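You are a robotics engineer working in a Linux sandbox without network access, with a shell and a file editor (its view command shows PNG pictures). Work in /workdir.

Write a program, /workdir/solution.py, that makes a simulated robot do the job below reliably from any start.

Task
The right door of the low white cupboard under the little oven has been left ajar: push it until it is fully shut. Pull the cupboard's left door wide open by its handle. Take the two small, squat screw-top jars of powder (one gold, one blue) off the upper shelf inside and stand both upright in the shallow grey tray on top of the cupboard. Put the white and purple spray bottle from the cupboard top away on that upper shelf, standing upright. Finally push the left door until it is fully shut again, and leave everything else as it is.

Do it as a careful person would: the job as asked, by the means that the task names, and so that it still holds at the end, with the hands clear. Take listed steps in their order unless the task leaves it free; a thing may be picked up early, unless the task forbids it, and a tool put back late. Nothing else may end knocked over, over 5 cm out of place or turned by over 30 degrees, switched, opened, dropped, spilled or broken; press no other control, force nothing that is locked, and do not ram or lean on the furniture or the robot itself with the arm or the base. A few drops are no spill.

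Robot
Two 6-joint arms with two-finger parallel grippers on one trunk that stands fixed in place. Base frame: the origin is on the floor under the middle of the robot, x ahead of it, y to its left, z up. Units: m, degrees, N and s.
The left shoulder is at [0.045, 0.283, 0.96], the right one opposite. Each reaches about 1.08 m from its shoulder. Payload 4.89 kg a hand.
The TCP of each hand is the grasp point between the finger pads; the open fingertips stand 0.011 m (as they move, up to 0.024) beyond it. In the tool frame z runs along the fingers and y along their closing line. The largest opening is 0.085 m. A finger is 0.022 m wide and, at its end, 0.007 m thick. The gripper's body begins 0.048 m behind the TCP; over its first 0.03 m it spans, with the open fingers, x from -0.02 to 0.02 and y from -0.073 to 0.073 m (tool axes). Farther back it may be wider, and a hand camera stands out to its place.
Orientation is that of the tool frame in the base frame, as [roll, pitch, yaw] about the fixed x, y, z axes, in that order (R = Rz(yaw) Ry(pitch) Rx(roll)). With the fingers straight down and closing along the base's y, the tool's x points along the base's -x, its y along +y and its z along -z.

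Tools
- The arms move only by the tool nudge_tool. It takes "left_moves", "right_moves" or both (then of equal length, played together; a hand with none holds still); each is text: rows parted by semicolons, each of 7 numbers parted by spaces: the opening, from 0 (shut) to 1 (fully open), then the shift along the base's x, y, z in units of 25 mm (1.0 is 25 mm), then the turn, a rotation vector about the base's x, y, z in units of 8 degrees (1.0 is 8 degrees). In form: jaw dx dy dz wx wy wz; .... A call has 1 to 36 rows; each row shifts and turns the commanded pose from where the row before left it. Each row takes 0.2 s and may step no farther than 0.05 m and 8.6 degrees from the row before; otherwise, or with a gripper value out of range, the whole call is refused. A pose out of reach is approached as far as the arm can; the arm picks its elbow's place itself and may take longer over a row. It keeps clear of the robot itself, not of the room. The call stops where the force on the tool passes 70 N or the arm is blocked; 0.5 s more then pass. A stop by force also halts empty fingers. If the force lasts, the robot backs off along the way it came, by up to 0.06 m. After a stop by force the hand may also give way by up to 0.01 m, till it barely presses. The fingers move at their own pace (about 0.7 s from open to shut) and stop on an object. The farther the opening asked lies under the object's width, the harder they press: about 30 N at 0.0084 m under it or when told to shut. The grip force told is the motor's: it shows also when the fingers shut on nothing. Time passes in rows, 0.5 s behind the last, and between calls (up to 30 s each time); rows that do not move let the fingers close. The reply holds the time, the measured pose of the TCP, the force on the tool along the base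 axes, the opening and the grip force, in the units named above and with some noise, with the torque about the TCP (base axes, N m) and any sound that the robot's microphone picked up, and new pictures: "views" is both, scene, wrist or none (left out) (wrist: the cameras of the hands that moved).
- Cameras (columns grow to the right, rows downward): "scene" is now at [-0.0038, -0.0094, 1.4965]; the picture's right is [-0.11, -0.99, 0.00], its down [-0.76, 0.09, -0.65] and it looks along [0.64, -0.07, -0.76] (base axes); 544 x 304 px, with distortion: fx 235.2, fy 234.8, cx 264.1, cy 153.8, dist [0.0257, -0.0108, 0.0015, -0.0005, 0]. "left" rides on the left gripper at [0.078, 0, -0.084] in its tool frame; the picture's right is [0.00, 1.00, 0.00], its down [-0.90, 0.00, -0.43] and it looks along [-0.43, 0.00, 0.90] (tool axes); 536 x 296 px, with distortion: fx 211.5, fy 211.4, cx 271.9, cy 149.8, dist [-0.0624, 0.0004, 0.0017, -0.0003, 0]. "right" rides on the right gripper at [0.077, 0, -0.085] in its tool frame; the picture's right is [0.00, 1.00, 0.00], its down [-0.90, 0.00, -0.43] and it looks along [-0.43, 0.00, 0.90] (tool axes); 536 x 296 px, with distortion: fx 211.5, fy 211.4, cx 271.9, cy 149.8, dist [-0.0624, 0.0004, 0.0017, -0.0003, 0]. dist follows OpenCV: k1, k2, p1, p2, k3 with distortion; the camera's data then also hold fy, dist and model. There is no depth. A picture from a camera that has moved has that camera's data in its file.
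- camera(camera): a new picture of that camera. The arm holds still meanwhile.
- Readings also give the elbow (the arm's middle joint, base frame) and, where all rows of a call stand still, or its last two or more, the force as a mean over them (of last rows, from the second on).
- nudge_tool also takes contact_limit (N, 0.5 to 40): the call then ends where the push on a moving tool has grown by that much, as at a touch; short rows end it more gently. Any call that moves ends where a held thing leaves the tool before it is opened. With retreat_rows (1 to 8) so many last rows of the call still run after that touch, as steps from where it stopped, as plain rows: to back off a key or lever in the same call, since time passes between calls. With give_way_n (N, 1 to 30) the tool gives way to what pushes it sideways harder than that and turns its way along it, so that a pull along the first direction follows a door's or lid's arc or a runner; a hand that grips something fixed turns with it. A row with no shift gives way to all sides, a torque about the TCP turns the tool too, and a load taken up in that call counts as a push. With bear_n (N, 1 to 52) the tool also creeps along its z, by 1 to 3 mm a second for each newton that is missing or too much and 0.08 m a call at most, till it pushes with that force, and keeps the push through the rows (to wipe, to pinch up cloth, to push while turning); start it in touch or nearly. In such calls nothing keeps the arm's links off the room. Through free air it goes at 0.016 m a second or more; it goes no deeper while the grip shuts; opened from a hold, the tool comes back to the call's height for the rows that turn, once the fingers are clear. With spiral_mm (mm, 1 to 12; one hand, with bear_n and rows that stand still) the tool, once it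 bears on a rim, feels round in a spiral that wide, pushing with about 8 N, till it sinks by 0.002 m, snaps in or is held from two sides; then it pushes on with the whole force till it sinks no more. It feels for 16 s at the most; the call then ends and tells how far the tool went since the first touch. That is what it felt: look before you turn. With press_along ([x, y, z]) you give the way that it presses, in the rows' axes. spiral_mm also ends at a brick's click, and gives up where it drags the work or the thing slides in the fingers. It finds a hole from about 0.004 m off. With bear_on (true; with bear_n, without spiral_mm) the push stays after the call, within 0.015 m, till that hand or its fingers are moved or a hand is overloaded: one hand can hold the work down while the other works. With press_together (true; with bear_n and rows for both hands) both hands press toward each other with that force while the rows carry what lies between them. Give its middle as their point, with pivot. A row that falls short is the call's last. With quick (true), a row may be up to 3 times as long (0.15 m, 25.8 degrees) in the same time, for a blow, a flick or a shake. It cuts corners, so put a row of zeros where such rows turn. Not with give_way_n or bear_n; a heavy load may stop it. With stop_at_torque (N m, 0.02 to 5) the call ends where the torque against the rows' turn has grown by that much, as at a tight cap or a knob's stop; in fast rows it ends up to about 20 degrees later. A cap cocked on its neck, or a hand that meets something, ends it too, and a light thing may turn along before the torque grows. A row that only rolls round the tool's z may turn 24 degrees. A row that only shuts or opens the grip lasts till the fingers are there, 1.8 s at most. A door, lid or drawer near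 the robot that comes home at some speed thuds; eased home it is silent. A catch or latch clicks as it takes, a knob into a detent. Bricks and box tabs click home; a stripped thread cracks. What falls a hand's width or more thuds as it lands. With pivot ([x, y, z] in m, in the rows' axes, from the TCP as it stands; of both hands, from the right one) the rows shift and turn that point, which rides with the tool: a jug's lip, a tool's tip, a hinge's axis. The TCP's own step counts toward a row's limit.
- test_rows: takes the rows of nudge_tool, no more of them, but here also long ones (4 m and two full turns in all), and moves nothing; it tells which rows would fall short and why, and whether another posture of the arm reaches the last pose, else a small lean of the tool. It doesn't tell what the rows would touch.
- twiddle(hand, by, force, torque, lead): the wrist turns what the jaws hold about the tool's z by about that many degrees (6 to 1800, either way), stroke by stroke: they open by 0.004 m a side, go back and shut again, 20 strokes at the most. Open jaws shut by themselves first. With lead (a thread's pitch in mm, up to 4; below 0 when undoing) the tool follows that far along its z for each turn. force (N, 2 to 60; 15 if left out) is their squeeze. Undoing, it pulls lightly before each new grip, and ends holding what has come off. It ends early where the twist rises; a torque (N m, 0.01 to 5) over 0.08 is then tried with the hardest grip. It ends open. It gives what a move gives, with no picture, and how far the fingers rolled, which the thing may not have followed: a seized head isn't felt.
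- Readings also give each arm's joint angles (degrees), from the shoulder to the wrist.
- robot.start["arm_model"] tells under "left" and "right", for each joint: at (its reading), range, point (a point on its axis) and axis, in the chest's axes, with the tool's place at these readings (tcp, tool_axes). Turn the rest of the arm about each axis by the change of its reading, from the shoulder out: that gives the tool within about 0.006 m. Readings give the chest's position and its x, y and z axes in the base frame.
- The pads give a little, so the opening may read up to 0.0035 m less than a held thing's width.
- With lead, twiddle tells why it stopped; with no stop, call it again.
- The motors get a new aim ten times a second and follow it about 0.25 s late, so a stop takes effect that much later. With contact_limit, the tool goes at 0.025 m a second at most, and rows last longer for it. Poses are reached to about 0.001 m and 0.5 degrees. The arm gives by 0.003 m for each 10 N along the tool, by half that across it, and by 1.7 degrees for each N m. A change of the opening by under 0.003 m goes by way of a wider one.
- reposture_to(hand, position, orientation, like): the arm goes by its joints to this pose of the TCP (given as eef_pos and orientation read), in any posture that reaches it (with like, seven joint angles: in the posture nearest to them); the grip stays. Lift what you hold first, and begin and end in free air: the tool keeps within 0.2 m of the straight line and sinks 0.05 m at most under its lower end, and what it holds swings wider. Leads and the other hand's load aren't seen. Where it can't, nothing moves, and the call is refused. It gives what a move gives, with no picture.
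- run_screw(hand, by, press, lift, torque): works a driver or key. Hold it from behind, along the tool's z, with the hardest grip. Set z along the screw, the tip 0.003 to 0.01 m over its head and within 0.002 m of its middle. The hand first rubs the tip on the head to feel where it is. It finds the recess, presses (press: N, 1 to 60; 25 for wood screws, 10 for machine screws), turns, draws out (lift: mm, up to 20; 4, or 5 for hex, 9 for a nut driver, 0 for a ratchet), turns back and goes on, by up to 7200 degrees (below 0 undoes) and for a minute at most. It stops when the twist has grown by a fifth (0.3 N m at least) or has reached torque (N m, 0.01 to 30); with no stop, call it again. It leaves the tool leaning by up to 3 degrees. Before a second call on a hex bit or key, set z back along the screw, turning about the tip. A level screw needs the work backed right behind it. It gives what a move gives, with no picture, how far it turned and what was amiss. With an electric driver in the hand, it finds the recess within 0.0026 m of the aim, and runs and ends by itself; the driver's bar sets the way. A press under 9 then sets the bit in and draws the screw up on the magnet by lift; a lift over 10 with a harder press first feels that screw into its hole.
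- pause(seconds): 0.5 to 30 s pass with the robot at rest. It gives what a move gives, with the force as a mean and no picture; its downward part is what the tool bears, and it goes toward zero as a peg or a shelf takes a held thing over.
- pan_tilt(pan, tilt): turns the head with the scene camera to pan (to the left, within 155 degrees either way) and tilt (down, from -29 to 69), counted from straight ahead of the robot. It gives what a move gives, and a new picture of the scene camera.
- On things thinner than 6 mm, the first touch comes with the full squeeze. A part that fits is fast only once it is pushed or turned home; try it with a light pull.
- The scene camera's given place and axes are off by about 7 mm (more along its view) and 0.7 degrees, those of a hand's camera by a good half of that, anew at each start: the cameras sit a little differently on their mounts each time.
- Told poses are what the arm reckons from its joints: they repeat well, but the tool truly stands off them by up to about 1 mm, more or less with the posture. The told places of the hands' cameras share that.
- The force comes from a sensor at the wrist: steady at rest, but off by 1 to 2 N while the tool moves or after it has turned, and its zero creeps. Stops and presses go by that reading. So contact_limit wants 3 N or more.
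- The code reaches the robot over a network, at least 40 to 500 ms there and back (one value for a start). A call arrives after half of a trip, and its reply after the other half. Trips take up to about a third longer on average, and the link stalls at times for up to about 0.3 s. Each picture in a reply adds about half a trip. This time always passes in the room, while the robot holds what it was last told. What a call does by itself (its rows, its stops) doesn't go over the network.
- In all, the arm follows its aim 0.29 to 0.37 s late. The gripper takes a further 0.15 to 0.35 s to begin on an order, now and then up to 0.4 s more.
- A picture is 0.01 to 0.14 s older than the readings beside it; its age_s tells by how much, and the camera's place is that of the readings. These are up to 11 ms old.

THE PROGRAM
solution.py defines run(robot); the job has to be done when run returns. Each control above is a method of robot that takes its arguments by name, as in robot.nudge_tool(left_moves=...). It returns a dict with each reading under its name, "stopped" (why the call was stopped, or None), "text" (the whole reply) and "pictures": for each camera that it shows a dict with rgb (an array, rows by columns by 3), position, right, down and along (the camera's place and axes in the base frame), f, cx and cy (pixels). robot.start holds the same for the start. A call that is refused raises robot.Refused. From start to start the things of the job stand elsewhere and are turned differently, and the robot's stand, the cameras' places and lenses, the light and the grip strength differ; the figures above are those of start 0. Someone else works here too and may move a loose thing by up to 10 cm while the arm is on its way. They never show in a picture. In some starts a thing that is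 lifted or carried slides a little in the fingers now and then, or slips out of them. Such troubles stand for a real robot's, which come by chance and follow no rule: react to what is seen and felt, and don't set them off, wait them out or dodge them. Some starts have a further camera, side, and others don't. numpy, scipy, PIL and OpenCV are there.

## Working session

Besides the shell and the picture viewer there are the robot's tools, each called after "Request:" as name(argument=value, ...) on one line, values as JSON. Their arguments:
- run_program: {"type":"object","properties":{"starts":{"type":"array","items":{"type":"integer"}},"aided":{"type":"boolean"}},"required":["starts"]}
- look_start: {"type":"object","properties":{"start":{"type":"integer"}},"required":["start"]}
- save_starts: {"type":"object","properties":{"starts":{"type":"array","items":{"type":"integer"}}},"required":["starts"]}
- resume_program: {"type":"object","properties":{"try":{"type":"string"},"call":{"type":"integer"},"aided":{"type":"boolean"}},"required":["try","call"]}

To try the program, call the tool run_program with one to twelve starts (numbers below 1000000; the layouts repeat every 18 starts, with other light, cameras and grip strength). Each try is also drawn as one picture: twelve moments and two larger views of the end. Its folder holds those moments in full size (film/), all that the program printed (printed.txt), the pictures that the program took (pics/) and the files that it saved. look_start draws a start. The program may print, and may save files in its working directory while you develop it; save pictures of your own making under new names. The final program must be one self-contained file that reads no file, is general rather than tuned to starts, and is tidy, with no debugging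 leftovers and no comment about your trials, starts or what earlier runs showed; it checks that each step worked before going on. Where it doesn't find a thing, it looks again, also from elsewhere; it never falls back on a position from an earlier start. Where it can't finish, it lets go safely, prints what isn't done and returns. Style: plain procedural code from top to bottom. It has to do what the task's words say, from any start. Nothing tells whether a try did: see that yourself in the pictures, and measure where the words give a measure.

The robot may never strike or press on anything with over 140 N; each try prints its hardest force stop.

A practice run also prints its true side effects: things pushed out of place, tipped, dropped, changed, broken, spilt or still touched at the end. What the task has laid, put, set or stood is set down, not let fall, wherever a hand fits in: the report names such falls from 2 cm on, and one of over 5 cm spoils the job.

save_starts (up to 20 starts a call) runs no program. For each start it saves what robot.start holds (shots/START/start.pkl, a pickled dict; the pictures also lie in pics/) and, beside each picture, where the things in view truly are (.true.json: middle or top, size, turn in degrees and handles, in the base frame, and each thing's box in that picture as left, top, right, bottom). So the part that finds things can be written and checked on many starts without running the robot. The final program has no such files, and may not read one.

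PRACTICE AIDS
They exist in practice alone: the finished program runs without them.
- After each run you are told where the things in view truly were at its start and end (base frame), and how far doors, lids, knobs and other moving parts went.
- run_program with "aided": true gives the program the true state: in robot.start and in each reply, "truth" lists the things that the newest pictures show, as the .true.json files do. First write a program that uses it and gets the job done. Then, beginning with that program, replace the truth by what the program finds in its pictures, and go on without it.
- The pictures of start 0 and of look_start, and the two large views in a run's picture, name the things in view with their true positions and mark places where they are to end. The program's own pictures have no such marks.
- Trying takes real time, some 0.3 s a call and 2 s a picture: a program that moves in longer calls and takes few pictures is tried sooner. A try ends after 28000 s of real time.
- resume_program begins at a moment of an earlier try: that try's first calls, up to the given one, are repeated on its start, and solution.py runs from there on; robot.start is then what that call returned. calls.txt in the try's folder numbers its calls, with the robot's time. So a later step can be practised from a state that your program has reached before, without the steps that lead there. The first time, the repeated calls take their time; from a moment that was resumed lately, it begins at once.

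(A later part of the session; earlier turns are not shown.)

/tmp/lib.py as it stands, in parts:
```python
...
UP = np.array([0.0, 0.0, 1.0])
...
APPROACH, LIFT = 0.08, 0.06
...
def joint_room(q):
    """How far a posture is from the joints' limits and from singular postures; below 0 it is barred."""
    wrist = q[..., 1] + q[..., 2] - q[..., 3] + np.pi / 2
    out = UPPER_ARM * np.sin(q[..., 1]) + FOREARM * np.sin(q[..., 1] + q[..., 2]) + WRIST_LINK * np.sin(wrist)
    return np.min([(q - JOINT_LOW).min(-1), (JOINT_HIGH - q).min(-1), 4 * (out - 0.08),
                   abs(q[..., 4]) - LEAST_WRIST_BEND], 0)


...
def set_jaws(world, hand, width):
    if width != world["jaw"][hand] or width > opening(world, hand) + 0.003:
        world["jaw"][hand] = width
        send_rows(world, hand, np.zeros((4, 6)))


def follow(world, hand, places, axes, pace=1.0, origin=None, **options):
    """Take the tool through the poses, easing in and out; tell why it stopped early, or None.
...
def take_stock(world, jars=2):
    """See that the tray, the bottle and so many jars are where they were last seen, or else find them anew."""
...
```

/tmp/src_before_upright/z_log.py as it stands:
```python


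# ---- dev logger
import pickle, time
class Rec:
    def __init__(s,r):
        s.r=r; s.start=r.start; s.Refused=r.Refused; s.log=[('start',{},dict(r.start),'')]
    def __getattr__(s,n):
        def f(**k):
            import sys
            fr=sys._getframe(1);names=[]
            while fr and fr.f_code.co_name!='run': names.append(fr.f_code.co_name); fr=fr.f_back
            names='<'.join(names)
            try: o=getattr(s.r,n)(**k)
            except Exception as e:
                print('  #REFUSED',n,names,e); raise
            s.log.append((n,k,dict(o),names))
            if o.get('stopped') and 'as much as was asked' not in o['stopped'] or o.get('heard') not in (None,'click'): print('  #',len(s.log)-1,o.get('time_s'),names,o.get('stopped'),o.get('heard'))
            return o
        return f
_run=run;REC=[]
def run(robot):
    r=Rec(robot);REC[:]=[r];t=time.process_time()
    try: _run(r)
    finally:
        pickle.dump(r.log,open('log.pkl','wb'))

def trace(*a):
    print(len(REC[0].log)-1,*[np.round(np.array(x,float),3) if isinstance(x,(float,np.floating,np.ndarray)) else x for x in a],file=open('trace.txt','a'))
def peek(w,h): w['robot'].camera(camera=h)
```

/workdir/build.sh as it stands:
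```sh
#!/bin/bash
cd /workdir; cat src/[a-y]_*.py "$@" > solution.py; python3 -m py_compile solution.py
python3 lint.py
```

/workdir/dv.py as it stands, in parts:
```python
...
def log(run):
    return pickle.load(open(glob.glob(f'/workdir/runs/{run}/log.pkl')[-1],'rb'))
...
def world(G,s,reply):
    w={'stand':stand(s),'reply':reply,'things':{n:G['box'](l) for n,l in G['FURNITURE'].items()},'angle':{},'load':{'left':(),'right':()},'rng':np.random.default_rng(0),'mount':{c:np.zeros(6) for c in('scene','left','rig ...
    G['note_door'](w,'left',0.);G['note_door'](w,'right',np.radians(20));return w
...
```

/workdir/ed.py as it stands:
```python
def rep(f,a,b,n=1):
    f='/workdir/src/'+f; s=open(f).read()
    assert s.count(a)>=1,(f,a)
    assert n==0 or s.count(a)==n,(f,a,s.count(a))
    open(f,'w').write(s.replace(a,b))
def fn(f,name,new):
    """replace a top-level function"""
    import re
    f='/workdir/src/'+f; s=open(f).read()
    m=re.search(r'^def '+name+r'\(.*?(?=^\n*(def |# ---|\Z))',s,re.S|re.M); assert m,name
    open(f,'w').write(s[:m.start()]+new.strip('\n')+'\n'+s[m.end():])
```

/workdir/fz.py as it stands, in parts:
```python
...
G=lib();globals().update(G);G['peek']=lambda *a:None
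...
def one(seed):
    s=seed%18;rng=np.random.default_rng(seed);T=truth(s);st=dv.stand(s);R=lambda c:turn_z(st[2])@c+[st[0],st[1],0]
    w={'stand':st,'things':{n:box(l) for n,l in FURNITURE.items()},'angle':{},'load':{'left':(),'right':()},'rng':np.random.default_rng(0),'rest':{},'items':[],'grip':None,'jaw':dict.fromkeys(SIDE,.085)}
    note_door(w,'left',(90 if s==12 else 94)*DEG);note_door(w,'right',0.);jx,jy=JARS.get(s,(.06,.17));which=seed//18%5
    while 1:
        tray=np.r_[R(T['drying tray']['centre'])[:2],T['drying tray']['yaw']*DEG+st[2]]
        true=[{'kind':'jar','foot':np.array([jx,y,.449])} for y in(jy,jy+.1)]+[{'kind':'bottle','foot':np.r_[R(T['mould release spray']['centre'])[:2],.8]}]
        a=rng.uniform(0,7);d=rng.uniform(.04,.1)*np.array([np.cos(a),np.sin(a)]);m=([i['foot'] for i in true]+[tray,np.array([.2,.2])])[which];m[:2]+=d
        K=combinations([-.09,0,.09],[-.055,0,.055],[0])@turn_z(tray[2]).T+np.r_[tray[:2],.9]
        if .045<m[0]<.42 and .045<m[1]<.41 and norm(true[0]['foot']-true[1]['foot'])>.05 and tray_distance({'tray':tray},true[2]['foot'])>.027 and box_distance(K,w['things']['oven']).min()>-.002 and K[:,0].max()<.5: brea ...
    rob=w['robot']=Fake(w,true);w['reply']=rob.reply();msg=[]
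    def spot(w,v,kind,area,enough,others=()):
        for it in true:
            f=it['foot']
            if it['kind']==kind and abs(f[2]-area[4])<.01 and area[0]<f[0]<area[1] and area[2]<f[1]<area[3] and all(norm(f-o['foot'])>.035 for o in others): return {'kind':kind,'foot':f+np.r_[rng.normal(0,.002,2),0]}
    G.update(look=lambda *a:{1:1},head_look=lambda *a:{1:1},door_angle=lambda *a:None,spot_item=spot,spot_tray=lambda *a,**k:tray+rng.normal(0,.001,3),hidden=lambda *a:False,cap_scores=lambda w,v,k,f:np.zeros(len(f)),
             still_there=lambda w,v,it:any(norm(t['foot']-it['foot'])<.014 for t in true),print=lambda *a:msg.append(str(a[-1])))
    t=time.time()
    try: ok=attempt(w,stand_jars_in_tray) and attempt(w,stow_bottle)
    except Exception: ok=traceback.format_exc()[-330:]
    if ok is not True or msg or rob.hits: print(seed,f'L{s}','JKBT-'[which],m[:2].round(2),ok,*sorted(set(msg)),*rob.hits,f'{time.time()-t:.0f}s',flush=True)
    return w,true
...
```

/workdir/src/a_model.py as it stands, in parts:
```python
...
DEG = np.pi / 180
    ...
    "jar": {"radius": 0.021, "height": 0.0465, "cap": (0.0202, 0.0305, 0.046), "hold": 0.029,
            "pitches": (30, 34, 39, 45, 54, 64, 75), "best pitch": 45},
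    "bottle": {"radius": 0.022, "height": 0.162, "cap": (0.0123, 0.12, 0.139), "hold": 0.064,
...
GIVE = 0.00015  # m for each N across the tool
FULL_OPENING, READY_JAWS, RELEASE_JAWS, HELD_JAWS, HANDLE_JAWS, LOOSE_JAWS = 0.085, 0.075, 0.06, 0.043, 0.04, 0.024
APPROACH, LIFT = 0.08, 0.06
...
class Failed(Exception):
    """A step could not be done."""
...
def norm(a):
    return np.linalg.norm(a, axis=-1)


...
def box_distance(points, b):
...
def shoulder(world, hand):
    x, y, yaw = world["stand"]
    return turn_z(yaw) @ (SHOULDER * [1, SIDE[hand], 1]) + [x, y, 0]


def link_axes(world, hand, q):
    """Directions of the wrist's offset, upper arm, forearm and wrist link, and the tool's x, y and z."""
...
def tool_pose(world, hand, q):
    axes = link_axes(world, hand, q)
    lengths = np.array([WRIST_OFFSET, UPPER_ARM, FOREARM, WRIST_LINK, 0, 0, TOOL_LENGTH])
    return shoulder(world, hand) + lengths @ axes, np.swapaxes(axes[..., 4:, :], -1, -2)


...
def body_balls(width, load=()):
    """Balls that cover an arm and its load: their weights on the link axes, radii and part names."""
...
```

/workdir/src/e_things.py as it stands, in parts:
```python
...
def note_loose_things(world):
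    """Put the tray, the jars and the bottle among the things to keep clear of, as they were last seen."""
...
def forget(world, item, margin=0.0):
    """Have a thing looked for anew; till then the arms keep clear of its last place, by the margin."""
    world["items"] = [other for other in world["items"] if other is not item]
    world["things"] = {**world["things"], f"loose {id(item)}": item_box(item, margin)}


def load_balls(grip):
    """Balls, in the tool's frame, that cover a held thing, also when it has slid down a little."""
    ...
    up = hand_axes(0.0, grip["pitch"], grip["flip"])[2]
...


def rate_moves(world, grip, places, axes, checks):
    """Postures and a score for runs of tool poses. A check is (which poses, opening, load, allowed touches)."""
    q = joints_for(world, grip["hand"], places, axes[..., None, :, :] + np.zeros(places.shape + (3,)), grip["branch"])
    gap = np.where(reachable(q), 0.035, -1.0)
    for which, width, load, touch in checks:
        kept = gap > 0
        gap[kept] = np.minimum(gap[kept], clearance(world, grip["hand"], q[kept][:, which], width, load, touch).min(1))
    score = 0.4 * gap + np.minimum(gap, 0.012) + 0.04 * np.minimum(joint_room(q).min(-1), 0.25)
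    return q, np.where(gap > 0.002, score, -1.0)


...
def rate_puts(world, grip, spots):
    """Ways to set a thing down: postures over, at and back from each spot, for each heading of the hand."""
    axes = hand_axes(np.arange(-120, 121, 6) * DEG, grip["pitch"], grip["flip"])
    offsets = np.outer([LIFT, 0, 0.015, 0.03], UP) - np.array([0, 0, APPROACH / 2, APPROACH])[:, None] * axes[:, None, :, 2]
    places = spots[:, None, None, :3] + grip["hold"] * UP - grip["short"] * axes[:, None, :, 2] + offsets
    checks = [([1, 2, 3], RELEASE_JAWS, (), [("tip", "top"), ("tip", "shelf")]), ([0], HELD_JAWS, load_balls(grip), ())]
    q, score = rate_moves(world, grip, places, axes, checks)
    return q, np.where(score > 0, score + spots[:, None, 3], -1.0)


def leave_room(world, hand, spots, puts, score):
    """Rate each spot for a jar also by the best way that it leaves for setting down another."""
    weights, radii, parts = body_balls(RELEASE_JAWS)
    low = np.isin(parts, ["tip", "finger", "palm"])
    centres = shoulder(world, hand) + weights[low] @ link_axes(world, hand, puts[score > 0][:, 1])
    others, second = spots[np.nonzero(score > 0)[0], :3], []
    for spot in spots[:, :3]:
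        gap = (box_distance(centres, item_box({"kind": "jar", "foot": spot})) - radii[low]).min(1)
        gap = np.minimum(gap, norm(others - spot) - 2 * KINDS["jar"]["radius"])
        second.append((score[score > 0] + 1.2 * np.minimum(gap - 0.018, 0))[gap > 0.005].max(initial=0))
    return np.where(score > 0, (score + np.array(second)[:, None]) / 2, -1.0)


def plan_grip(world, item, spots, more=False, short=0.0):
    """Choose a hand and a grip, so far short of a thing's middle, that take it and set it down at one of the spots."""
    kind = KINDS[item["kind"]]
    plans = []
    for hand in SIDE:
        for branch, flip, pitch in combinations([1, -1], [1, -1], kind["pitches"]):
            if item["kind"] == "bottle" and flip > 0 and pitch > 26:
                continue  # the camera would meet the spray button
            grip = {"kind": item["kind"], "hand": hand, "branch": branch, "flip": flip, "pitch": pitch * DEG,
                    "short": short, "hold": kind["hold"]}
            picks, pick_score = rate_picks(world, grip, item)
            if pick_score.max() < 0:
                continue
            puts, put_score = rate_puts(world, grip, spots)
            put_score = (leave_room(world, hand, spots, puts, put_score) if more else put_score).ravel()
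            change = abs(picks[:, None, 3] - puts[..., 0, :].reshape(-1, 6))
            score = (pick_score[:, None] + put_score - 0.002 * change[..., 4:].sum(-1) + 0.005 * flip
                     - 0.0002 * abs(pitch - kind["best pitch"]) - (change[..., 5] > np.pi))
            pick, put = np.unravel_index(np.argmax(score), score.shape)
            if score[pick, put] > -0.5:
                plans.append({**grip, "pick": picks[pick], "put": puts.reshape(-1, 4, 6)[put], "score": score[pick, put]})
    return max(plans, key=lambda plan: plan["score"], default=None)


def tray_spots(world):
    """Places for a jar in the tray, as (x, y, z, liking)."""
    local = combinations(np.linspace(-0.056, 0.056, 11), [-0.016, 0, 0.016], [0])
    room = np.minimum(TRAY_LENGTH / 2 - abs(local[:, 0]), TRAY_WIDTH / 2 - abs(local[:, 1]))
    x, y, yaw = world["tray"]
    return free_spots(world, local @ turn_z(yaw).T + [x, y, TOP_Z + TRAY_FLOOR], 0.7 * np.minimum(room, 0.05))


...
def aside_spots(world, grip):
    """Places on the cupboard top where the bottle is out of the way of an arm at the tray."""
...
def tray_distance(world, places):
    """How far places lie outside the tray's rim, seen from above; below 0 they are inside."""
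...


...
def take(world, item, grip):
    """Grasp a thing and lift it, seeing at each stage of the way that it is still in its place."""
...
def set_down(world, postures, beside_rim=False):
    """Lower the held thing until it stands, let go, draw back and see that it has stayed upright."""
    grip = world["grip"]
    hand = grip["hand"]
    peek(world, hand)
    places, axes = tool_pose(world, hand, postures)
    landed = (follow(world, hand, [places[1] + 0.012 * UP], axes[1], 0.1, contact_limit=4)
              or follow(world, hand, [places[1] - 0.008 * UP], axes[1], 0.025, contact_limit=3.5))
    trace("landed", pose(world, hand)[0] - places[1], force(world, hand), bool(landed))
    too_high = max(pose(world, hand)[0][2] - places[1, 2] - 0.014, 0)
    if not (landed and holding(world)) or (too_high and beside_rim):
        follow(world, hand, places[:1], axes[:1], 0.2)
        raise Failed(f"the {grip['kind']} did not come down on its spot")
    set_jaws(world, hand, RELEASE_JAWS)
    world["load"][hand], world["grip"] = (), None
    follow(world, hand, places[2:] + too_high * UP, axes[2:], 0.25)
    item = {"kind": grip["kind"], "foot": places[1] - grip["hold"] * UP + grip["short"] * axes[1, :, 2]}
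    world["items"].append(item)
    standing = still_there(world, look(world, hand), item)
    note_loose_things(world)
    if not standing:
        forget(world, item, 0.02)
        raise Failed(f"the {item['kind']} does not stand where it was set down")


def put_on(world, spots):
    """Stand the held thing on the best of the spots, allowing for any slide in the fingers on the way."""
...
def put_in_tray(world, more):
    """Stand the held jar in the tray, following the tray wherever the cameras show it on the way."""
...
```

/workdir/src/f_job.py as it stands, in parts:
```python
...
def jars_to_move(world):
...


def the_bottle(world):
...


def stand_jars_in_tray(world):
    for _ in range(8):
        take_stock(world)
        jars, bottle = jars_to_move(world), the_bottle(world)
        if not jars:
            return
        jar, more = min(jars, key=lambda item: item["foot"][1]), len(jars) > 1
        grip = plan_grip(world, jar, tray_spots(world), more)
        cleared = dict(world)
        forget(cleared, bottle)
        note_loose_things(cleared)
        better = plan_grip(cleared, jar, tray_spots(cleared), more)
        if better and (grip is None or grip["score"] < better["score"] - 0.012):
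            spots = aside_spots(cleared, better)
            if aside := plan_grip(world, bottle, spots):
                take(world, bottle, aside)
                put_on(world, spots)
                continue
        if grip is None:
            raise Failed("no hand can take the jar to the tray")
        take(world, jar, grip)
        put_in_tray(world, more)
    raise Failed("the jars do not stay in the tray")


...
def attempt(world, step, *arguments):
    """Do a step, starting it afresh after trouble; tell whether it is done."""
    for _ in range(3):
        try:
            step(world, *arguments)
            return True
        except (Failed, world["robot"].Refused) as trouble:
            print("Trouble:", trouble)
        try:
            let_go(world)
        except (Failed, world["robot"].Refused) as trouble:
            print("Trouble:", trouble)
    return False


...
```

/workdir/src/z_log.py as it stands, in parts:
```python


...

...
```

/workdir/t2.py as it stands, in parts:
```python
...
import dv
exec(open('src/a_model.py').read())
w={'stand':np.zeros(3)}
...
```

```bash
cd /workdir; sed -i 's/min()>-.002 and K/min()>-.005 and K/' fz.py; export OMP_NUM_THREADS=1 OPENBLAS_NUM_THREADS=1; (timeout 560 python3 fz.py 'range(0,90,2)' > /tmp/f1 2>&1; echo end >> /tmp/f1) & (timeout 560 python3 fz.py 'range(1,90,2)' > /tmp/f2 2>&1; echo end >>/tmp/f2); wait; cat /tmp/f1 /tmp/f2
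```

```text
6 L6 J [0.12 0.22] False no hand can take the jar to the tray 2s
12 L12 J [0.09 0.23] False no hand can take the jar to the tray 5s
22 L4 K [0.12 0.32] False no hand can take the jar to the tray 13s
28 L10 K [0.13 0.23] False no hand can take the jar to the tray 7s
32 L14 K [0.11 0.35] False no hand can take the jar to the tray 7s
34 L16 K [0.17 0.31] False no hand can take the jar to the tray 17s
46 L10 B [0.29 0.34] False no hand can take the bottle 12s
end
1 L1 J [0.1  0.24] False no hand can take the jar to the tray 7s
3 L3 J [0.1 0.2] False no hand can take the jar to the tray 7s
35 L17 K [0.17 0.35] False no hand can take the jar to the tray 7s
57 L3 T [0.33 0.09] False no hand can take the jar to the tray 8s
end
```

```bash
cd /workdir; cat ed.py; python3 - <<'E'
from ed import *
rep('src/a_model.py','''"pitches": (30, 34, 39, 45, 54, 64, 75), "best pitch": 45},''','''"pitches": (30, 34, 39, 45, 54, 64, 75), "best pitch": 45, "shorts": (0, 0.005, 0.01, 0.014)},''') if 0 else None
fn('src/f_job.py','stand_jars_in_tray','''def next_jar(world):
    """The jar to move next and a grip for it; a jar that stands deep in the cupboard is held short of its middle."""
    jars = sorted(jars_to_move(world), key=lambda item: item["foot"][1])
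    for short in (0, 0.005, 0.01, 0.014):
        for jar in jars:
            if grip := plan_grip(world, jar, tray_spots(world), len(jars) > 1, short):
                return jar, grip
    raise Failed("no hand can take a jar to the tray")


def stand_jars_in_tray(world):
    """Move the jars one by one; where the bottle bars the way to the tray, it is first stood aside."""
    for _ in range(8):
        take_stock(world)
        if not jars_to_move(world):
            return
        bottle, more, cleared = the_bottle(world), len(jars_to_move(world)) > 1, dict(world)
        forget(cleared, bottle)
        note_loose_things(cleared)
        jar, unbarred = next_jar(cleared)
        grip = plan_grip(world, jar, tray_spots(world), more, unbarred["short"])
        if grip is None or grip["score"] < unbarred["score"] - 0.012:
            spots = aside_spots(cleared, unbarred)
            if aside := plan_grip(world, bottle, spots):
                take(world, bottle, aside)
                put_on(world, spots)
                continue
        if grip is None:
            raise Failed("the bottle bars the way to the tray")
        take(world, jar, grip)
        put_in_tray(world, more)
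    raise Failed("the jars do not stay in the tray")
''')
rep('src/f_job.py','for _ in range(3):\n        try:','for _ in range(6):\n        try:')
rep('src/e_things.py','            if pick_score.max() < 0:\n','            if pick_score.max() < 0 or not len(spots):\n')
E
./build.sh src/z_log.py; export OMP_NUM_THREADS=1 OPENBLAS_NUM_THREADS=1; (timeout 500 python3 fz.py '[6,12,22,28,32]') & (timeout 500 python3 fz.py '[1,3,34,35,57]'); wait
```

```text
def rep(f,a,b,n=1):
    f='/workdir/src/'+f; s=open(f).read()
    assert s.count(a)>=1,(f,a)
    assert n==0 or s.count(a)==n,(f,a,s.count(a))
    open(f,'w').write(s.replace(a,b))
def fn(f,name,new):
    """replace a top-level function"""
    import re
    f='/workdir/src/'+f; s=open(f).read()
    m=re.search(r'^def '+name+r'\(.*?(?=^\n*(def |# ---|\Z))',s,re.S|re.M); assert m,name
    open(f,'w').write(s[:m.start()]+new.strip('\n')+'\n'+s[m.end():])
6 L6 J [0.12 0.22] False no hand can take the jar to the tray 2s
1 L1 J [0.1  0.24] False no hand can take the jar to the tray 6s
12 L12 J [0.09 0.23] False no hand can take the jar to the tray 5s
3 L3 J [0.1 0.2] False no hand can take the jar to the tray 7s
22 L4 K [0.12 0.32] False no hand can take the jar to the tray 13s
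28 L10 K [0.13 0.23] False no hand can take the jar to the tray 8s
34 L16 K [0.17 0.31] False no hand can take the jar to the tray 18s
32 L14 K [0.11 0.35] False no hand can take the jar to the tray 7s
35 L17 K [0.17 0.35] False no hand can take the jar to the tray 8s
57 L3 T [0.33 0.09] False no hand can take the jar to the tray 9sTraceback (most recent call last):
  File "<stdin>", line 3, in <module>
  File "/workdir/ed.py", line 9, in fn
    f='/workdir/src/'+f; s=open(f).read()
                           ~~~~^^^
FileNotFoundError: [Errno 2] No such file or directory: '/workdir/src/src/f_job.py'
```

```bash
cd /workdir; python3 - <<'E'
from ed import *
fn('f_job.py','stand_jars_in_tray','''def next_jar(world):
    """The jar to move next and a grip for it; a jar that stands deep in the cupboard is held short of its middle."""
    jars = sorted(jars_to_move(world), key=lambda item: item["foot"][1])
    for short in (0, 0.005, 0.01, 0.014):
        for jar in jars:
            if grip := plan_grip(world, jar, tray_spots(world), len(jars) > 1, short):
                return jar, grip
    raise Failed("no hand can take a jar to the tray")


def stand_jars_in_tray(world):
    """Move the jars one by one; where the bottle bars the way to the tray, it is first stood aside."""
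    for _ in range(8):
        take_stock(world)
        if not jars_to_move(world):
            return
        bottle, more, cleared = the_bottle(world), len(jars_to_move(world)) > 1, dict(world)
        forget(cleared, bottle)
        note_loose_things(cleared)
        jar, unbarred = next_jar(cleared)
        grip = plan_grip(world, jar, tray_spots(world), more, unbarred["short"])
        if grip is None or grip["score"] < unbarred["score"] - 0.012:
            spots = aside_spots(cleared, unbarred)
            if aside := plan_grip(world, bottle, spots):
                take(world, bottle, aside)
                put_on(world, spots)
                continue
        if grip is None:
            raise Failed("the bottle bars the way to the tray")
        take(world, jar, grip)
        put_in_tray(world, more)
    raise Failed("the jars do not stay in the tray")
''')
rep('f_job.py','for _ in range(3):\n        try:','for _ in range(6):\n        try:')
rep('e_things.py','            if pick_score.max() < 0:\n','            if pick_score.max() < 0 or not len(spots):\n')
E
./build.sh src/z_log.py; export OMP_NUM_THREADS=1 OPENBLAS_NUM_THREADS=1; (timeout 500 python3 fz.py '[6,12,22,28,32]') & (timeout 500 python3 fz.py '[1,3,34,35,57]'); wait
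```

```text
1 L1 J [0.1  0.24] False no hand can take a jar to the tray 13s
3 L3 J [0.1 0.2] False no hand can take a jar to the tray 15s
34 L16 K [0.17 0.31] False no hand can take a jar to the tray 24s
35 L17 K [0.17 0.35] False no hand can take a jar to the tray 13s
57 L3 T [0.33 0.09] False no hand can take a jar to the tray 17s
```

```bash
cd /workdir; export OMP_NUM_THREADS=1 OPENBLAS_NUM_THREADS=1; cat > /tmp/q.py <<'E'
import sys; sys.path.insert(0,'/workdir')
import fz
fz.G['READY_JAWS']=float(sys.argv[1])
for s in (1,3,34,35): fz.one(s)
print('end',sys.argv[1])
E
python3 /tmp/q.py .066 > /tmp/f1 & python3 /tmp/q.py .056 >/tmp/f2; wait; cat /tmp/f1 /tmp/f2
```

```text
3 L3 J [0.1 0.2] False no hand can take a jar to the tray 15s
34 L16 K [0.17 0.31] False no hand can take a jar to the tray 23s
35 L17 K [0.17 0.35] False no hand can take a jar to the tray 12s
end .066
3 L3 J [0.1 0.2] False no hand can take a jar to the tray 15s
34 L16 K [0.17 0.31] False no hand can take a jar to the tray 22s
35 L17 K [0.17 0.35] False no hand can take a jar to the tray 12s
end .056
```

Request:
run_program(starts=[37,39])

```text
start 37: the program ran to its end; ended at 480 s after 156 calls; force stops 0; side effects: none; picture: runs/018_start37/film.png
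truly, at the start (base frame, m): right cupboard door middle [0.724, -0.215, 0.441], turned to 20.0 degrees (shut 0.0, open 108.0); left cupboard door middle [0.801, 0.244, 0.441], turned to 0.0 degrees (shut 0.0, open 108.0); drying tray middle [1.118, 0.31, 0.811], turned 22.0 degrees; mould release spray middle [0.948, 0.235, 0.87], turned 173.0 degrees; top cupboard shelf top [1.049, 0.02, 0.449], turned -90.0 degrees; clay oven door middle [0.902, -0.152, 0.943], turned to -0.0 degrees (shut 0.0, open 88.0); clay oven temperature dial middle [0.888, -0.372, 0.992], turned to 0.0 degrees (shut 0.0, open 270.0); spray button middle [0.948, 0.235, 0.954], slid to -0.0 (shut 0.0, open 0.007)
truly, at the end (base frame, m): right cupboard door middle [0.801, -0.204, 0.441], turned to -0.0 degrees (shut 0.0, open 108.0); left cupboard door middle [0.801, 0.244, 0.441], turned to -0.0 degrees (shut 0.0, open 108.0); jar of gold mica middle [1.113, 0.327, 0.825], turned -125.0 degrees; drying tray middle [1.118, 0.31, 0.811], turned 22.0 degrees; jar of blue mica middle [1.078, 0.295, 0.825], turned -91.0 degrees; mould release spray middle [0.916, 0.241, 0.519], turned 171.0 degrees; top cupboard shelf top [1.049, 0.02, 0.449], turned -90.0 degrees
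truly, parts that move: right cupboard door turns from 0 (shut) to 108 (open) degrees: 20 at the start, 0 to 20 on the way, -0 at the end; left cupboard door turns from 0 (shut) to 108 (open) degrees: 0 at the start, 0 to 94.3 on the way, -0 at the end; clay oven door turns from 0 (shut) to 88 (open) degrees: -0 at the start, -0 to -0 on the way, -0 at the end; clay oven temperature dial turns from 0 (shut) to 270 (open) degrees: 0 at the start, 0 to 0 on the way, 0 at the end; spray button slides from 0 (shut) to 7 (open) mm: -0 at the start, -0 to -0 on the way, -0 at the end; clay oven timer dial turns from 0 (shut) to 270 (open) degrees: 0 at the start, 0 to 0 on the way, 0 at the end; glue gun trigger turns from 0 (shut) to 20 (open) degrees: -0 at the start, -0 to -0 on the way, -0 at the end; top steel cabinet drawer slides from 0 (shut) to 315 (open) mm: 0 at the start, 0 to 0 on the way, 0 at the end
Done.

start 39: the program ran to its end; ended at 612 s after 199 calls; force stops 0; side effects: none; picture: runs/018_start39/film.png
truly, at the start (base frame, m): right cupboard door middle [0.723, -0.715, 0.441], turned to 20.0 degrees (shut 0.0, open 108.0); left cupboard door middle [0.801, -0.256, 0.441], turned to 0.0 degrees (shut 0.0, open 108.0); drying tray middle [1.112, -0.326, 0.811], turned -1.0 degrees; mould release spray middle [0.987, -0.066, 0.87], turned 45.0 degrees; top cupboard shelf top [1.049, -0.48, 0.449], turned -90.0 degrees; cordless glue gun middle [0.553, 0.195, 0.766], turned -70.0 degrees; glue gun trigger middle [0.56, 0.203, 0.766], turned to -0.0 degrees (shut 0.0, open 20.0)
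truly, at the end (base frame, m): right cupboard door middle [0.801, -0.704, 0.441], turned to -0.0 degrees (shut 0.0, open 108.0); left cupboard door middle [0.801, -0.256, 0.441], turned to -0.0 degrees (shut 0.0, open 108.0); drying tray middle [1.113, -0.326, 0.811], turned -1.0 degrees; jar of blue mica middle [1.065, -0.328, 0.825], turned -85.0 degrees; mould release spray middle [0.891, -0.261, 0.519], turned 32.0 degrees
truly, parts that move: right cupboard door turns from 0 (shut) to 108 (open) degrees: 20 at the start, 0 to 20 on the way, -0 at the end; left cupboard door turns from 0 (shut) to 108 (open) degrees: 0 at the start, 0 to 94.3 on the way, -0 at the end; glue gun trigger turns from 0 (shut) to 20 (open) degrees: -0 at the start, -0 to -0 on the way, -0 at the end; spray button slides from 0 (shut) to 7 (open) mm: -0 at the start, -0 to -0 on the way, -0 at the end; clay oven door turns from 0 (shut) to 88 (open) degrees: -0 at the start, -0 to -0 on the way, -0 at the end; clay oven timer dial turns from 0 (shut) to 270 (open) degrees: 0 at the start, 0 to 0 on the way, 0 at the end; clay oven temperature dial turns from 0 (shut) to 270 (open) degrees: 0 at the start, 0 to 0 on the way, 0 at the end; top steel cabinet drawer slides from 0 (shut) to 315 (open) mm: 0 at the start, 0 to 0 on the way, 0 at the end
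Trouble: the jar did not come down on its spot
Trouble: the jar did not come down on its spot
Done.
```

```bash
cd /workdir; grep -E "landed|take|hold" runs/018_start39/trace.txt; echo; grep -h landed runs/018_start37/trace.txt runs/017*/trace.txt; cat pv.py; ls runs | tail -12
```

```text
53 take jar right 1 1 39.0 0 0.082
72 landed [0.    0.    0.003] [0.199 0.101 0.6  ] True
77 take jar right 1 1 54.0 0 0.102
95 landed [0.    0.    0.034] [-0.201  0.099  0.9  ] True
101 landed [ 0.    -0.001  0.   ] [0.498 0.303 1.4  ] True
107 take jar right 1 1 54.0 0 0.102
125 landed [ 0.    -0.     0.034] [-0.603  0.597  1.4  ] True
131 landed [-0. -0. -0.] [ 0.302 -0.298  0.5  ] True
138 take jar right 1 1 54.0 0 0.102
157 landed [ 0.001 -0.     0.002] [ 0.301 -0.098  1.   ] True
163 take bottle right -1 1 20.0 0.0 0.138
176 hold 0.064 0.54
179 hold 0.064 0.561
182 landed [0. 0. 0.] [ 0.301 -0.198  0.1  ] True

66 landed [ 0. -0.  0.] [0.3   0.201 0.5  ] True
92 landed [ 0.    -0.     0.002] [-0.6    0.199  0.8  ] True
116 landed [ 0.001 -0.     0.002] [-0.099 -0.5    0.3  ] True
140 landed [-0. -0.  0.] [-0.399 -0.301  1.7  ] True
"""pv.py cols scale run:i,j,k ...  -> v/a.png ; pv.py run -> list pictures"""
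from dv import *
import sys
if len(sys.argv)==2:
    print(' '.join(f"{i}{list(r['pictures'])[0][0]}:{[x for x in nm.split('<') if x not in('look','turn_head','head_look','peek')][0][:7]}" for i,(n,k,r,nm) in enumerate(log(sys.argv[1])) if r.get('pictures')));sys.exit()
ims=[]
for a in sys.argv[3:]:
    run,ii=a.split(':');L=log(run)
    for i in ii.split(','):
        for p in L[int(i)][2]['pictures'].values():
            im=cv2.resize(p['rgb'],None,fx=float(sys.argv[2]),fy=float(sys.argv[2]),interpolation=cv2.INTER_AREA);cv2.putText(im,run.split('start')[1]+':'+i,(4,16),0,.5,(255,255,0),2);ims.append(im)
save('v/a.png',grid(ims,int(sys.argv[1])))
015_start101
015_start102
015_start103
015_start104
015_start105
015_start106
015_start107
016_start107
016_start40
017_start58
018_start37
018_start39
```

View /workdir/runs/018_start39/film.png

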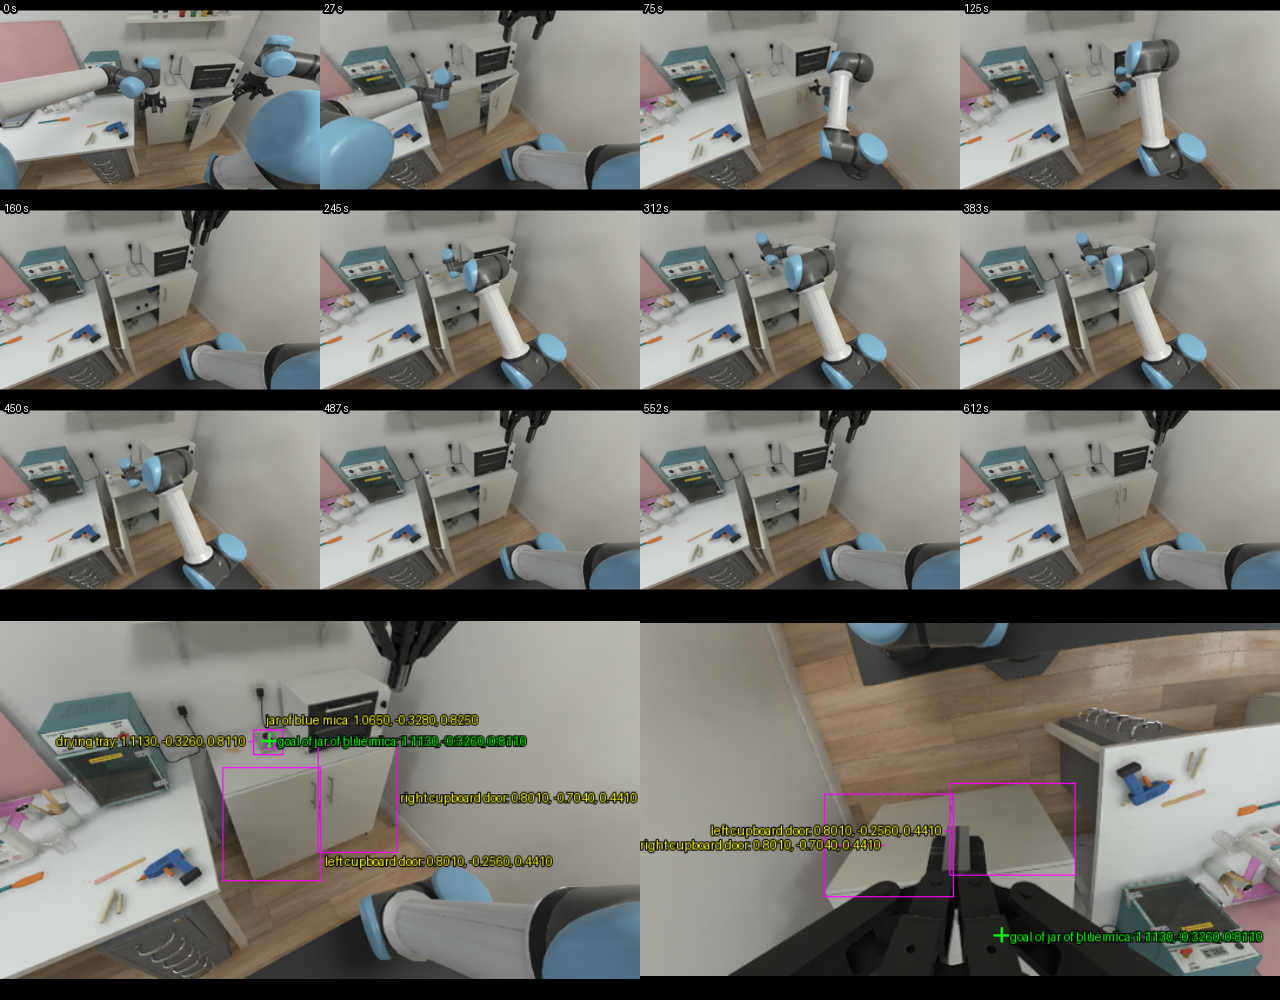

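```bash
cd /workdir; awk '$1>=72 && $1<=162' runs/018_start39/trace.txt | grep -v door | cut -c1-80 | tr '\n' ';'; python3 pv.py 018_start39 | tr ' ' '\n' | awk -F'[a-z]' '$1>=88 && $1<=162' | tr '\n' ' '; python3 - <<'E'
from dv import *
L=log('018_start39')
for i in (95,125,155,156,157):
    n,k,r,nm=L[i]; print(i,n,r['stopped'],r.get('right_eef_pos'),r.get('right_orientation'),r.get('right_joint angles'),r.get('right_ft_force'),r.get('right_moment'),len(k.get('right_moves','').split(';')))
print(L[91][2]['right_eef_pos'],L[91][2]['right_ft_force'],L[91][2]['right_joint angles'])
E
python3 pv.py 3 1 018_start39:94,124,155
```

```text
72 landed [0.    0.    0.003] [0.199 0.101 0.6  ] True;75 jar right [0.324 0.153 0.802] 0.593;77 bottle scene [0.19  0.415 0.8  ] 0.392;77 jar scene [0.083 0.22  0.449] 0.58;77 jar scene [0.322 0.152 0.802] 0.548;77 tray [0.316 0.15  3.076] 0.419 0.15;77 take jar right 1 1 54.0 0 0.102;80 jar right [0.089 0.222 0.449] 0.606;82 jar right [0.09  0.222 0.449] 0.558;90 tray [ 0.319  0.155 -0.011] 0.59 0.1;93 tray [ 0.32   0.156 -0.011] 0.628 0.1;95 landed [0.    0.    0.034] [-0.201  0.099  0.9  ] True;101 landed [ 0.    -0.001  0.   ] [0.498 0.303 1.4  ] True;104 jar right [0.09  0.249 0.8  ] 0.647;107 bottle scene [0.192 0.415 0.8  ] 0.381;107 jar scene [0.324 0.151 0.802] 0.541;107 jar scene [0.084 0.25  0.8  ] 0.608;107 tray [ 0.319  0.151 -0.065] 0.432 0.15;107 take jar right 1 1 54.0 0 0.102;110 jar right [0.089 0.249 0.8  ] 0.654;112 jar right [0.09  0.249 0.8  ] 0.644;120 tray [ 0.319  0.155 -0.011] 0.566 0.1;123 tray [ 0.321  0.156 -0.011] 0.606 0.1;125 landed [ 0.    -0.     0.034] [-0.603  0.597  1.4  ] True;131 landed [-0. -0. -0.] [ 0.302 -0.298  0.5  ] True;134 jar right [0.091 0.25  0.8  ] 0.648;138 bottle scene [0.191 0.414 0.8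  ] 0.359;138 jar scene [0.324 0.151 0.802] 0.543;138 jar scene [0.084 0.25  0.8  ] 0.616;138 tray [0.32  0.153 0.044] 0.429 0.15;138 take jar right 1 1 54.0 0 0.102;141 jar right [0.09 0.25 0.8 ] 0.653;143 jar right [0.09 0.25 0.8 ] 0.657;151 tray [ 0.319  0.156 -0.022] 0.576 0.1;154 tray [0.321 0.156 0.   ] 0.611 0.1;157 landed [ 0.001 -0.     0.002] [ 0.301 -0.098  1.   ] True;160 jar right [0.275 0.154 0.802] 0.503;162 bottle scene [0.191 0.416 0.8  ] 0.349;162 jar scene [0.321 0.151 0.802] 0.536;162 jar scene [0.273 0.153 0.802] 0.467;162 tray [0.318 0.156 0.   ] 0.399 0.15;89s:put_in_ 90r:put_in_ 92s:put_in_ 93r:put_in_ 94r:set_dow 99r:set_dow 104r:set_dow 106s:overvie 107s:overvie 110r:take 112r:take 115r:take 117r:take 119s:put_in_ 120r:put_in_ 122s:put_in_ 123r:put_in_ 124r:set_dow 129r:set_dow 134r:set_dow 136s:overvie 138s:overvie 141r:take 143r:take 146r:take 148r:take 150s:put_in_ 151r:put_in_ 153s:put_in_ 154r:put_in_ 155r:set_dow 160r:set_dow 162s:overvie 95 nudge_tool stopped in row 10 (right hand): the force on the tool changed by as much as was asked; the commanded pose now lies on the row's line, as far along as the tool got [1.0682, -0.3291, 0.865] [-179.4, -36.3, -24.6] [0.9, 74.8, 0.0, 25.2, 133.7, 104.2, -159.0] [-0.2, 0.1, 0.9] [0.03, -0.01, -0.02] 14
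125 nudge_tool stopped in row 10 (right hand): the force on the tool changed by as much as was asked; the commanded pose now lies on the row's line, as far along as the tool got [1.0681, -0.3297, 0.8649] [-179.8, -36.0, -24.6] [1.0, 75.1, 0.0, 24.3, 132.6, 104.6, -158.8] [-0.6, 0.6, 1.4] [-0.02, -0.06, 0.0] 14
155 camera None None None None None None 1
156 nudge_tool None [1.0682, -0.3297, 0.8423] [179.7, -36.1, -24.2] [1.0, 76.4, 0.0, 24.9, 134.7, 104.8, -159.2] [0.6, 0.1, 0.2] [0.0, 0.12, -0.01] 14
157 nudge_tool stopped in row 14 (right hand): the force on the tool changed by as much as was asked; the commanded pose now lies on the row's line, as far along as the tool got [1.0684, -0.3296, 0.8328] [179.8, -36.1, -24.2] [1.0, 77.1, 0.0, 24.8, 135.3, 104.8, -159.1] [0.3, -0.1, 1.0] [0.03, -0.01, 0.01] 21
[1.0679, -0.3294, 0.8908] [-0.3, 0.3, 0.2] [1.0, 73.5, 0.0, 23.9, 131.0, 104.5, -159.1]
```

View /workdir/v/a.png

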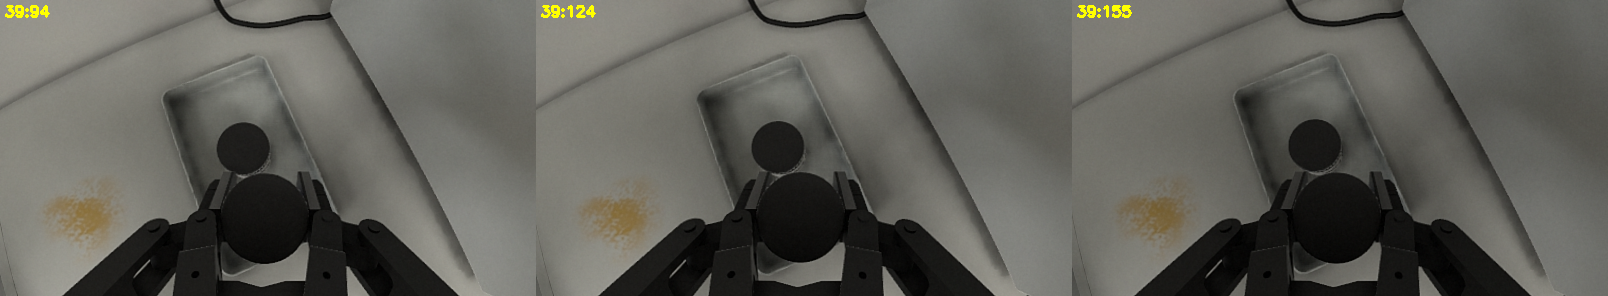

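```bash
cd /workdir; python3 - <<'E'
from ed import *
rep('e_things.py','''    checks = [([1, 2, 3], RELEASE_JAWS, (), [("tip", "top"), ("tip", "shelf")]), ([0], HELD_JAWS, load_balls(grip), ())]
''','''    touch = [("tip", "top"), ("tip", "shelf")]
    checks = [([1, 2, 3], RELEASE_JAWS, (), touch), ([1], HELD_JAWS, (), touch), ([0], HELD_JAWS, load_balls(grip), ())]
''')
rep('e_things.py','''    weights, radii, parts = body_balls(RELEASE_JAWS)
    low =''','''    weights, radii, parts = map(np.concatenate, zip(body_balls(HELD_JAWS), body_balls(RELEASE_JAWS)))
    low =''')
rep('a_model.py','0.085, 0.075, 0.06,','0.085, 0.066, 0.06,')
E
./build.sh src/z_log.py; export OMP_NUM_THREADS=1 OPENBLAS_NUM_THREADS=1; cat > gaps.py <<'E'
import sys,fz,numpy as np
G=fz.G;globals().update({k:v for k,v in G.items() if k[0]!='_'});sd=G['set_down'];out=[]
def set_down(w,P,beside_rim=False):
    g=w['grip'];h=g['hand'];r={}
    for wd in(.043,.06):
        W,rad,parts=body_balls(wd);c=shoulder(w,h)+W@link_axes(w,h,P[1])
        for n,b in w['things'].items():
            d=box_distance(c,b)-rad
            if n in('top','shelf'): d=d[parts!='tip']
            n='rim' if 'rim' in n else 'item' if 'loose' in n else n;r[n]=min(r.get(n,1),d.min())
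    p,A=tool_pose(w,h,P[1]);ap=min([norm(p[:2]-i['foot'][:2]) for i in w['items'] if abs(i['foot'][2]-p[2])<.1]+[1])-.042
    out.append(f"{g['kind'][0]}{g['pitch']/DEG:.0f} "+' '.join(f'{n}:{v*1e3:.0f}' for n,v in r.items() if v<.012)+(f" in{-tray_distance(w,p)*1e3-21:.0f}" if beside_rim else '')+(f' apart{ap*1e3:.0f}' if ap<.03 else ''))
    sd(w,P,beside_rim)
G['set_down']=set_down
for s in eval(sys.argv[1]): out.clear();fz.one(72+s);print(s,' | '.join(out),flush=True)
E
python3 gaps.py 'range(9)' > /tmp/f1 & python3 gaps.py 'range(9,18)' >/tmp/f2; wait; cat /tmp/f1 /tmp/f2
```

```text
0 j64 left side:7 rim:9 item:11 in34 | b12  | j45 rim:10 item:9 in34 apart25 | b12 
1 b20  | j39 rim:7 in34 | j54 rim:10 in13 apart14 | b12 
2 j54 rim:10 in34 | j45 rim:8 in34 apart25 | b20 
3 j39 rim:7 in34 | j54 rim:6 item:8 in13 apart14 | b20 
4 j54  in34 | j54 rim:10 item:9 in34 apart25 | b20 
5 j54 rim:11 in34 | j45 rim:9 item:11 in34 apart25 | b20 
6 b20  | j45  in34 | j45 rim:9 in24 apart25 | b12 
7 j54 rim:11 in34 | j45 rim:10 item:10 in34 apart25 | b12 
8 j64  in34 | j54 rim:9 in24 apart25 | b12 
9 b20  | j45 rim:9 in34 | j45 rim:4 item:3 in18 apart16 | b12 
10 j45 rim:10 in34 | j54 rim:11 item:9 in34 apart25 | b26  | b12 
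11 j54 rim:11 in34 | j64 rim:11 in34 apart25 | b12 
12 j45 rim:10 in34 | j45 rim:9 item:11 in34 apart25 | b12 
13 b12  | j45 rim:9 in34 | j45 rim:7 item:11 in24 apart25 | b12 
14 j45 rim:8 item:11 in34 | j45 rim:8 in24 apart14 | b12 
15 j54 rim:9 in34 | j54 rim:10 in34 apart25 | b40 
16 b26  | j45 rim:10 in34 | j39 rim:8 item:3 in34 apart25 | b12 
17 j45 oven:10 rim:8 item:6 in34 | j45 rim:8 in13 apart14 | b12 
```

```bash
cd /workdir; python3 - <<'E'
from ed import *
rep('e_things.py','''    score = 0.4 * gap + np.minimum(gap, 0.012) + 0.04 * np.minimum(joint_room(q).min(-1), 0.25)
''','''    score = gap_worth(gap) + 0.04 * np.minimum(joint_room(q).min(-1), 0.25)
''')
rep('e_things.py','''def rate_moves(''','''def gap_worth(gap):
    """What a gap round the arm adds to a plan's score; its first millimetres count the most."""
    return np.interp(gap, [0, 0.007, 0.012, 0.035], [0, 0.028, 0.035, 0.044])


def rate_moves(''')
rep('e_things.py','''(score[score > 0] + 1.2 * np.minimum(gap - 0.018, 0))[gap > 0.005].max(initial=0))''','''(score[score > 0] + np.minimum(gap_worth(gap - 0.003) - gap_worth(0.015), 0))[gap > 0.005].max(initial=0))''')
rep('e_things.py','[-0.016, 0, 0.016], [0])','np.linspace(-0.02, 0.02, 5), [0])')
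E
./build.sh src/z_log.py; export OMP_NUM_THREADS=1 OPENBLAS_NUM_THREADS=1; time (python3 gaps.py 'range(9)' > /tmp/f1 & python3 gaps.py 'range(9,18)' >/tmp/f2; wait); cat /tmp/f1 /tmp/f2
```

```text
0 j64 left side:7 rim:9 item:11 in34 | b12  | j45 rim:10 item:9 in34 apart25 | b12 
1 b20  | j39 rim:7 in34 | j54 rim:10 in13 apart14 | b12 
2 j54 rim:10 in34 | j45 rim:8 in34 apart25 | b20 
3 j39 rim:7 in34 | j54 rim:6 item:8 in13 apart14 | b20 
4 j54  in34 | j54 rim:10 item:9 in34 apart25 | b20 
5 j54 rim:11 in34 | j45 rim:9 item:11 in34 apart25 | b20 
6 b26  | j45  in34 | j54 rim:10 in24 apart14 | b40 
7 j54 rim:11 in34 | j45 rim:10 item:10 in34 apart25 | b12 
8 j64  in34 | j54 rim:9 in24 apart25 | b12 
9 b20  | j45 rim:9 in34 | j54 rim:6 item:6 in24 apart15 | b12 
10 j45 rim:10 in34 | j54 rim:11 item:9 in34 apart25 | b26  | b12 
11 j54 rim:11 in34 | j64 rim:11 in34 apart25 | b12 
12 j45 rim:10 in34 | j45 rim:9 item:11 in34 apart25 | b12 
13 b12  | j45 rim:9 in34 | j45 rim:7 item:11 in24 apart25 | b12 
14 j45 rim:8 item:11 in34 | j45 rim:8 in24 apart14 | b12 
15 j54 rim:9 in34 | j54 rim:10 in34 apart14 | b40 
16 b26  | j45 rim:11 in24 | j39 rim:7 item:7 in24 apart28 | b12 
17 j39 oven:7 oven door:8 rim:7 item:11 in34 | j45 rim:8 item:9 in24 apart14 | b12 
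real	4m23.531s
user	8m27.305s
sys	0m1.248s
```

```bash
cd /workdir; python3 - <<'E'
from ed import *
fn('f_job.py','attempt','''def succeeds(world, step, *arguments):
    try:
        step(world, *arguments)
    except (Failed, ValueError, world["robot"].Refused) as trouble:
        print("Trouble:", trouble)
        return False
    return True


def attempt(world, step, *arguments):
    """Do a step, beginning afresh with empty hands after trouble; tell whether it is done."""
    for _ in range(6):
        if succeeds(world, step, *arguments):
            return True
        if not any(succeeds(world, let_go) for _ in range(3)):
            break
    return False
''')
rep('e_things.py','''    landed = (follow(world, hand, [places[1] + 0.012 * UP], axes[1], 0.1, contact_limit=4)
              or follow(world, hand, [places[1] - 0.008 * UP], axes[1], 0.025, contact_limit=3.5))
''','''    follow(world, hand, [places[1] + 0.012 * UP], axes[1], 0.1, contact_limit=4)
    landed = follow(world, hand, [places[1] - 0.008 * UP], axes[1], 0.025, contact_limit=3.5)
''')
E
cat > src/z_fault.py <<'E'

# ---- dev: exercise the recovery paths (let go during a lift; wrong beliefs about places)
LIFTS=[0];DONE=set()
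_shift=shift_tool
def shift_tool(world,hand,shift,pace=0.4,**o):
    if world['grip'] and np.allclose(shift,LIFT*UP) and ('slip',world['grip']['kind']) not in DONE:
        k=world['grip']['kind'];DONE.add(('slip',k));print('  inject slip',k)
        _shift(world,hand,.015*UP,pace);set_jaws(world,hand,.06);_shift(world,hand,.045*UP,pace);set_jaws(world,hand,0);return
    return _shift(world,hand,shift,pace,**o)
_stock=take_stock
def take_stock(world,jars=2):
    _stock(world,jars)
    if not jars: return
    J=jars_to_move(world)
    if len(J)==1 and 'j' not in DONE: DONE.add('j');J[0]['foot']=J[0]['foot']+[0,-.06,0];print('  inject jar belief')
    if len(J)==0 and 'b' not in DONE: DONE.add('b');b=the_bottle(world);b['foot']=b['foot']+[0.03,.05,0];print('  inject bottle belief')
    note_loose_things(world)
_put=put_in_tray
def put_in_tray(world,more):
    if ('t',more) not in DONE:
        DONE.add(('t',more));d=np.array([-.03,.06,0]);print('  inject tray belief')
        for i in world['items']:
            if tray_distance(world,i['foot'])<0: i['foot']=i['foot']+d
        world['tray']=world['tray']+d;note_loose_things(world)
    return _put(world,more)
E
./build.sh src/z_log.py src/z_fault.py; cat t3.py | head -30
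```

```text
LINT unused globals ['LIFTS']
from dv import *
import dv,time,sys
globals().update(lib())
def mk(s,ang=94):
    d=pickle.load(open(f'shots/{s}/start.pkl','rb'));T=truth(s);st=dv.stand(s)
    w={'stand':st,'reply':d,'things':{n:box(l) for n,l in FURNITURE.items()},'angle':{},'load':{'left':(),'right':()},'rng':np.random.default_rng(0)}
    for h in SIDE: d[h+'_joint angles']=[-10,-30,0,70,40,90,0]
    R=lambda c:turn_z(st[2])@c+[st[0],st[1],0]
    note_door(w,'left',ang*DEG);note_door(w,'right',0*DEG)
    w['tray']=np.r_[R(T['drying tray']['centre'])[:2],T['drying tray']['yaw']*DEG+st[2]]
    w['items']=[{'kind':'jar','foot':np.array([.05,y,.449]),'axis':UP} for y in(.16,.26)]+[{'kind':'bottle','foot':R(T['mould release spray']['centre'])-.07*UP,'axis':UP}]
    note_loose_things(w);return w
def sh(g): return g and f"{g['hand'][0]}{'+-'[int(g['flip']<0)]}{g['pitch']/DEG:.0f}:{g['score']*1000:.0f}"
def foot(w,g): return tool_pose(w,g['hand'],g['put'][1])[0]-KINDS[g['kind']]['hold']*UP
if __name__=='__main__':
  for s in map(int,sys.argv[1:]):
    w=mk(s);o=[s,w['stand'].round(2),w['tray'].round(2),w['items'][2]['foot'][:2].round(2)];b=w['items'][2]
    note_door(w,'left',0.)
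    note_door(w,'left',(90 if s==12 else 94)*DEG);o=[s]
    for i,it in enumerate(w['items'][:2]):
        note_loose_things(w)
        g=plan_grip(w,it,tray_spots(w),i==0)
        w2=dict(w,items=w['items'][:2]);note_loose_things(w2);g2=plan_grip(w2,it,tray_spots(w2),i==0)
        if g2 and (not g or g['score']<g2['score']-.012):
            gb=plan_grip(w,b,aside_spots(w2,g2),False);o+=['aside',sh(gb)]
            if gb: b['foot']=foot(w,gb);note_loose_things(w);g=plan_grip(w,it,tray_spots(w),i==0)
        o.append(sh(g))
        if g: it['foot']=foot(w,g)
    note_loose_things(w);o.append(sh(plan_grip(w,b,shelf_spots(w),False)))
    print(*o,flush=True)
```

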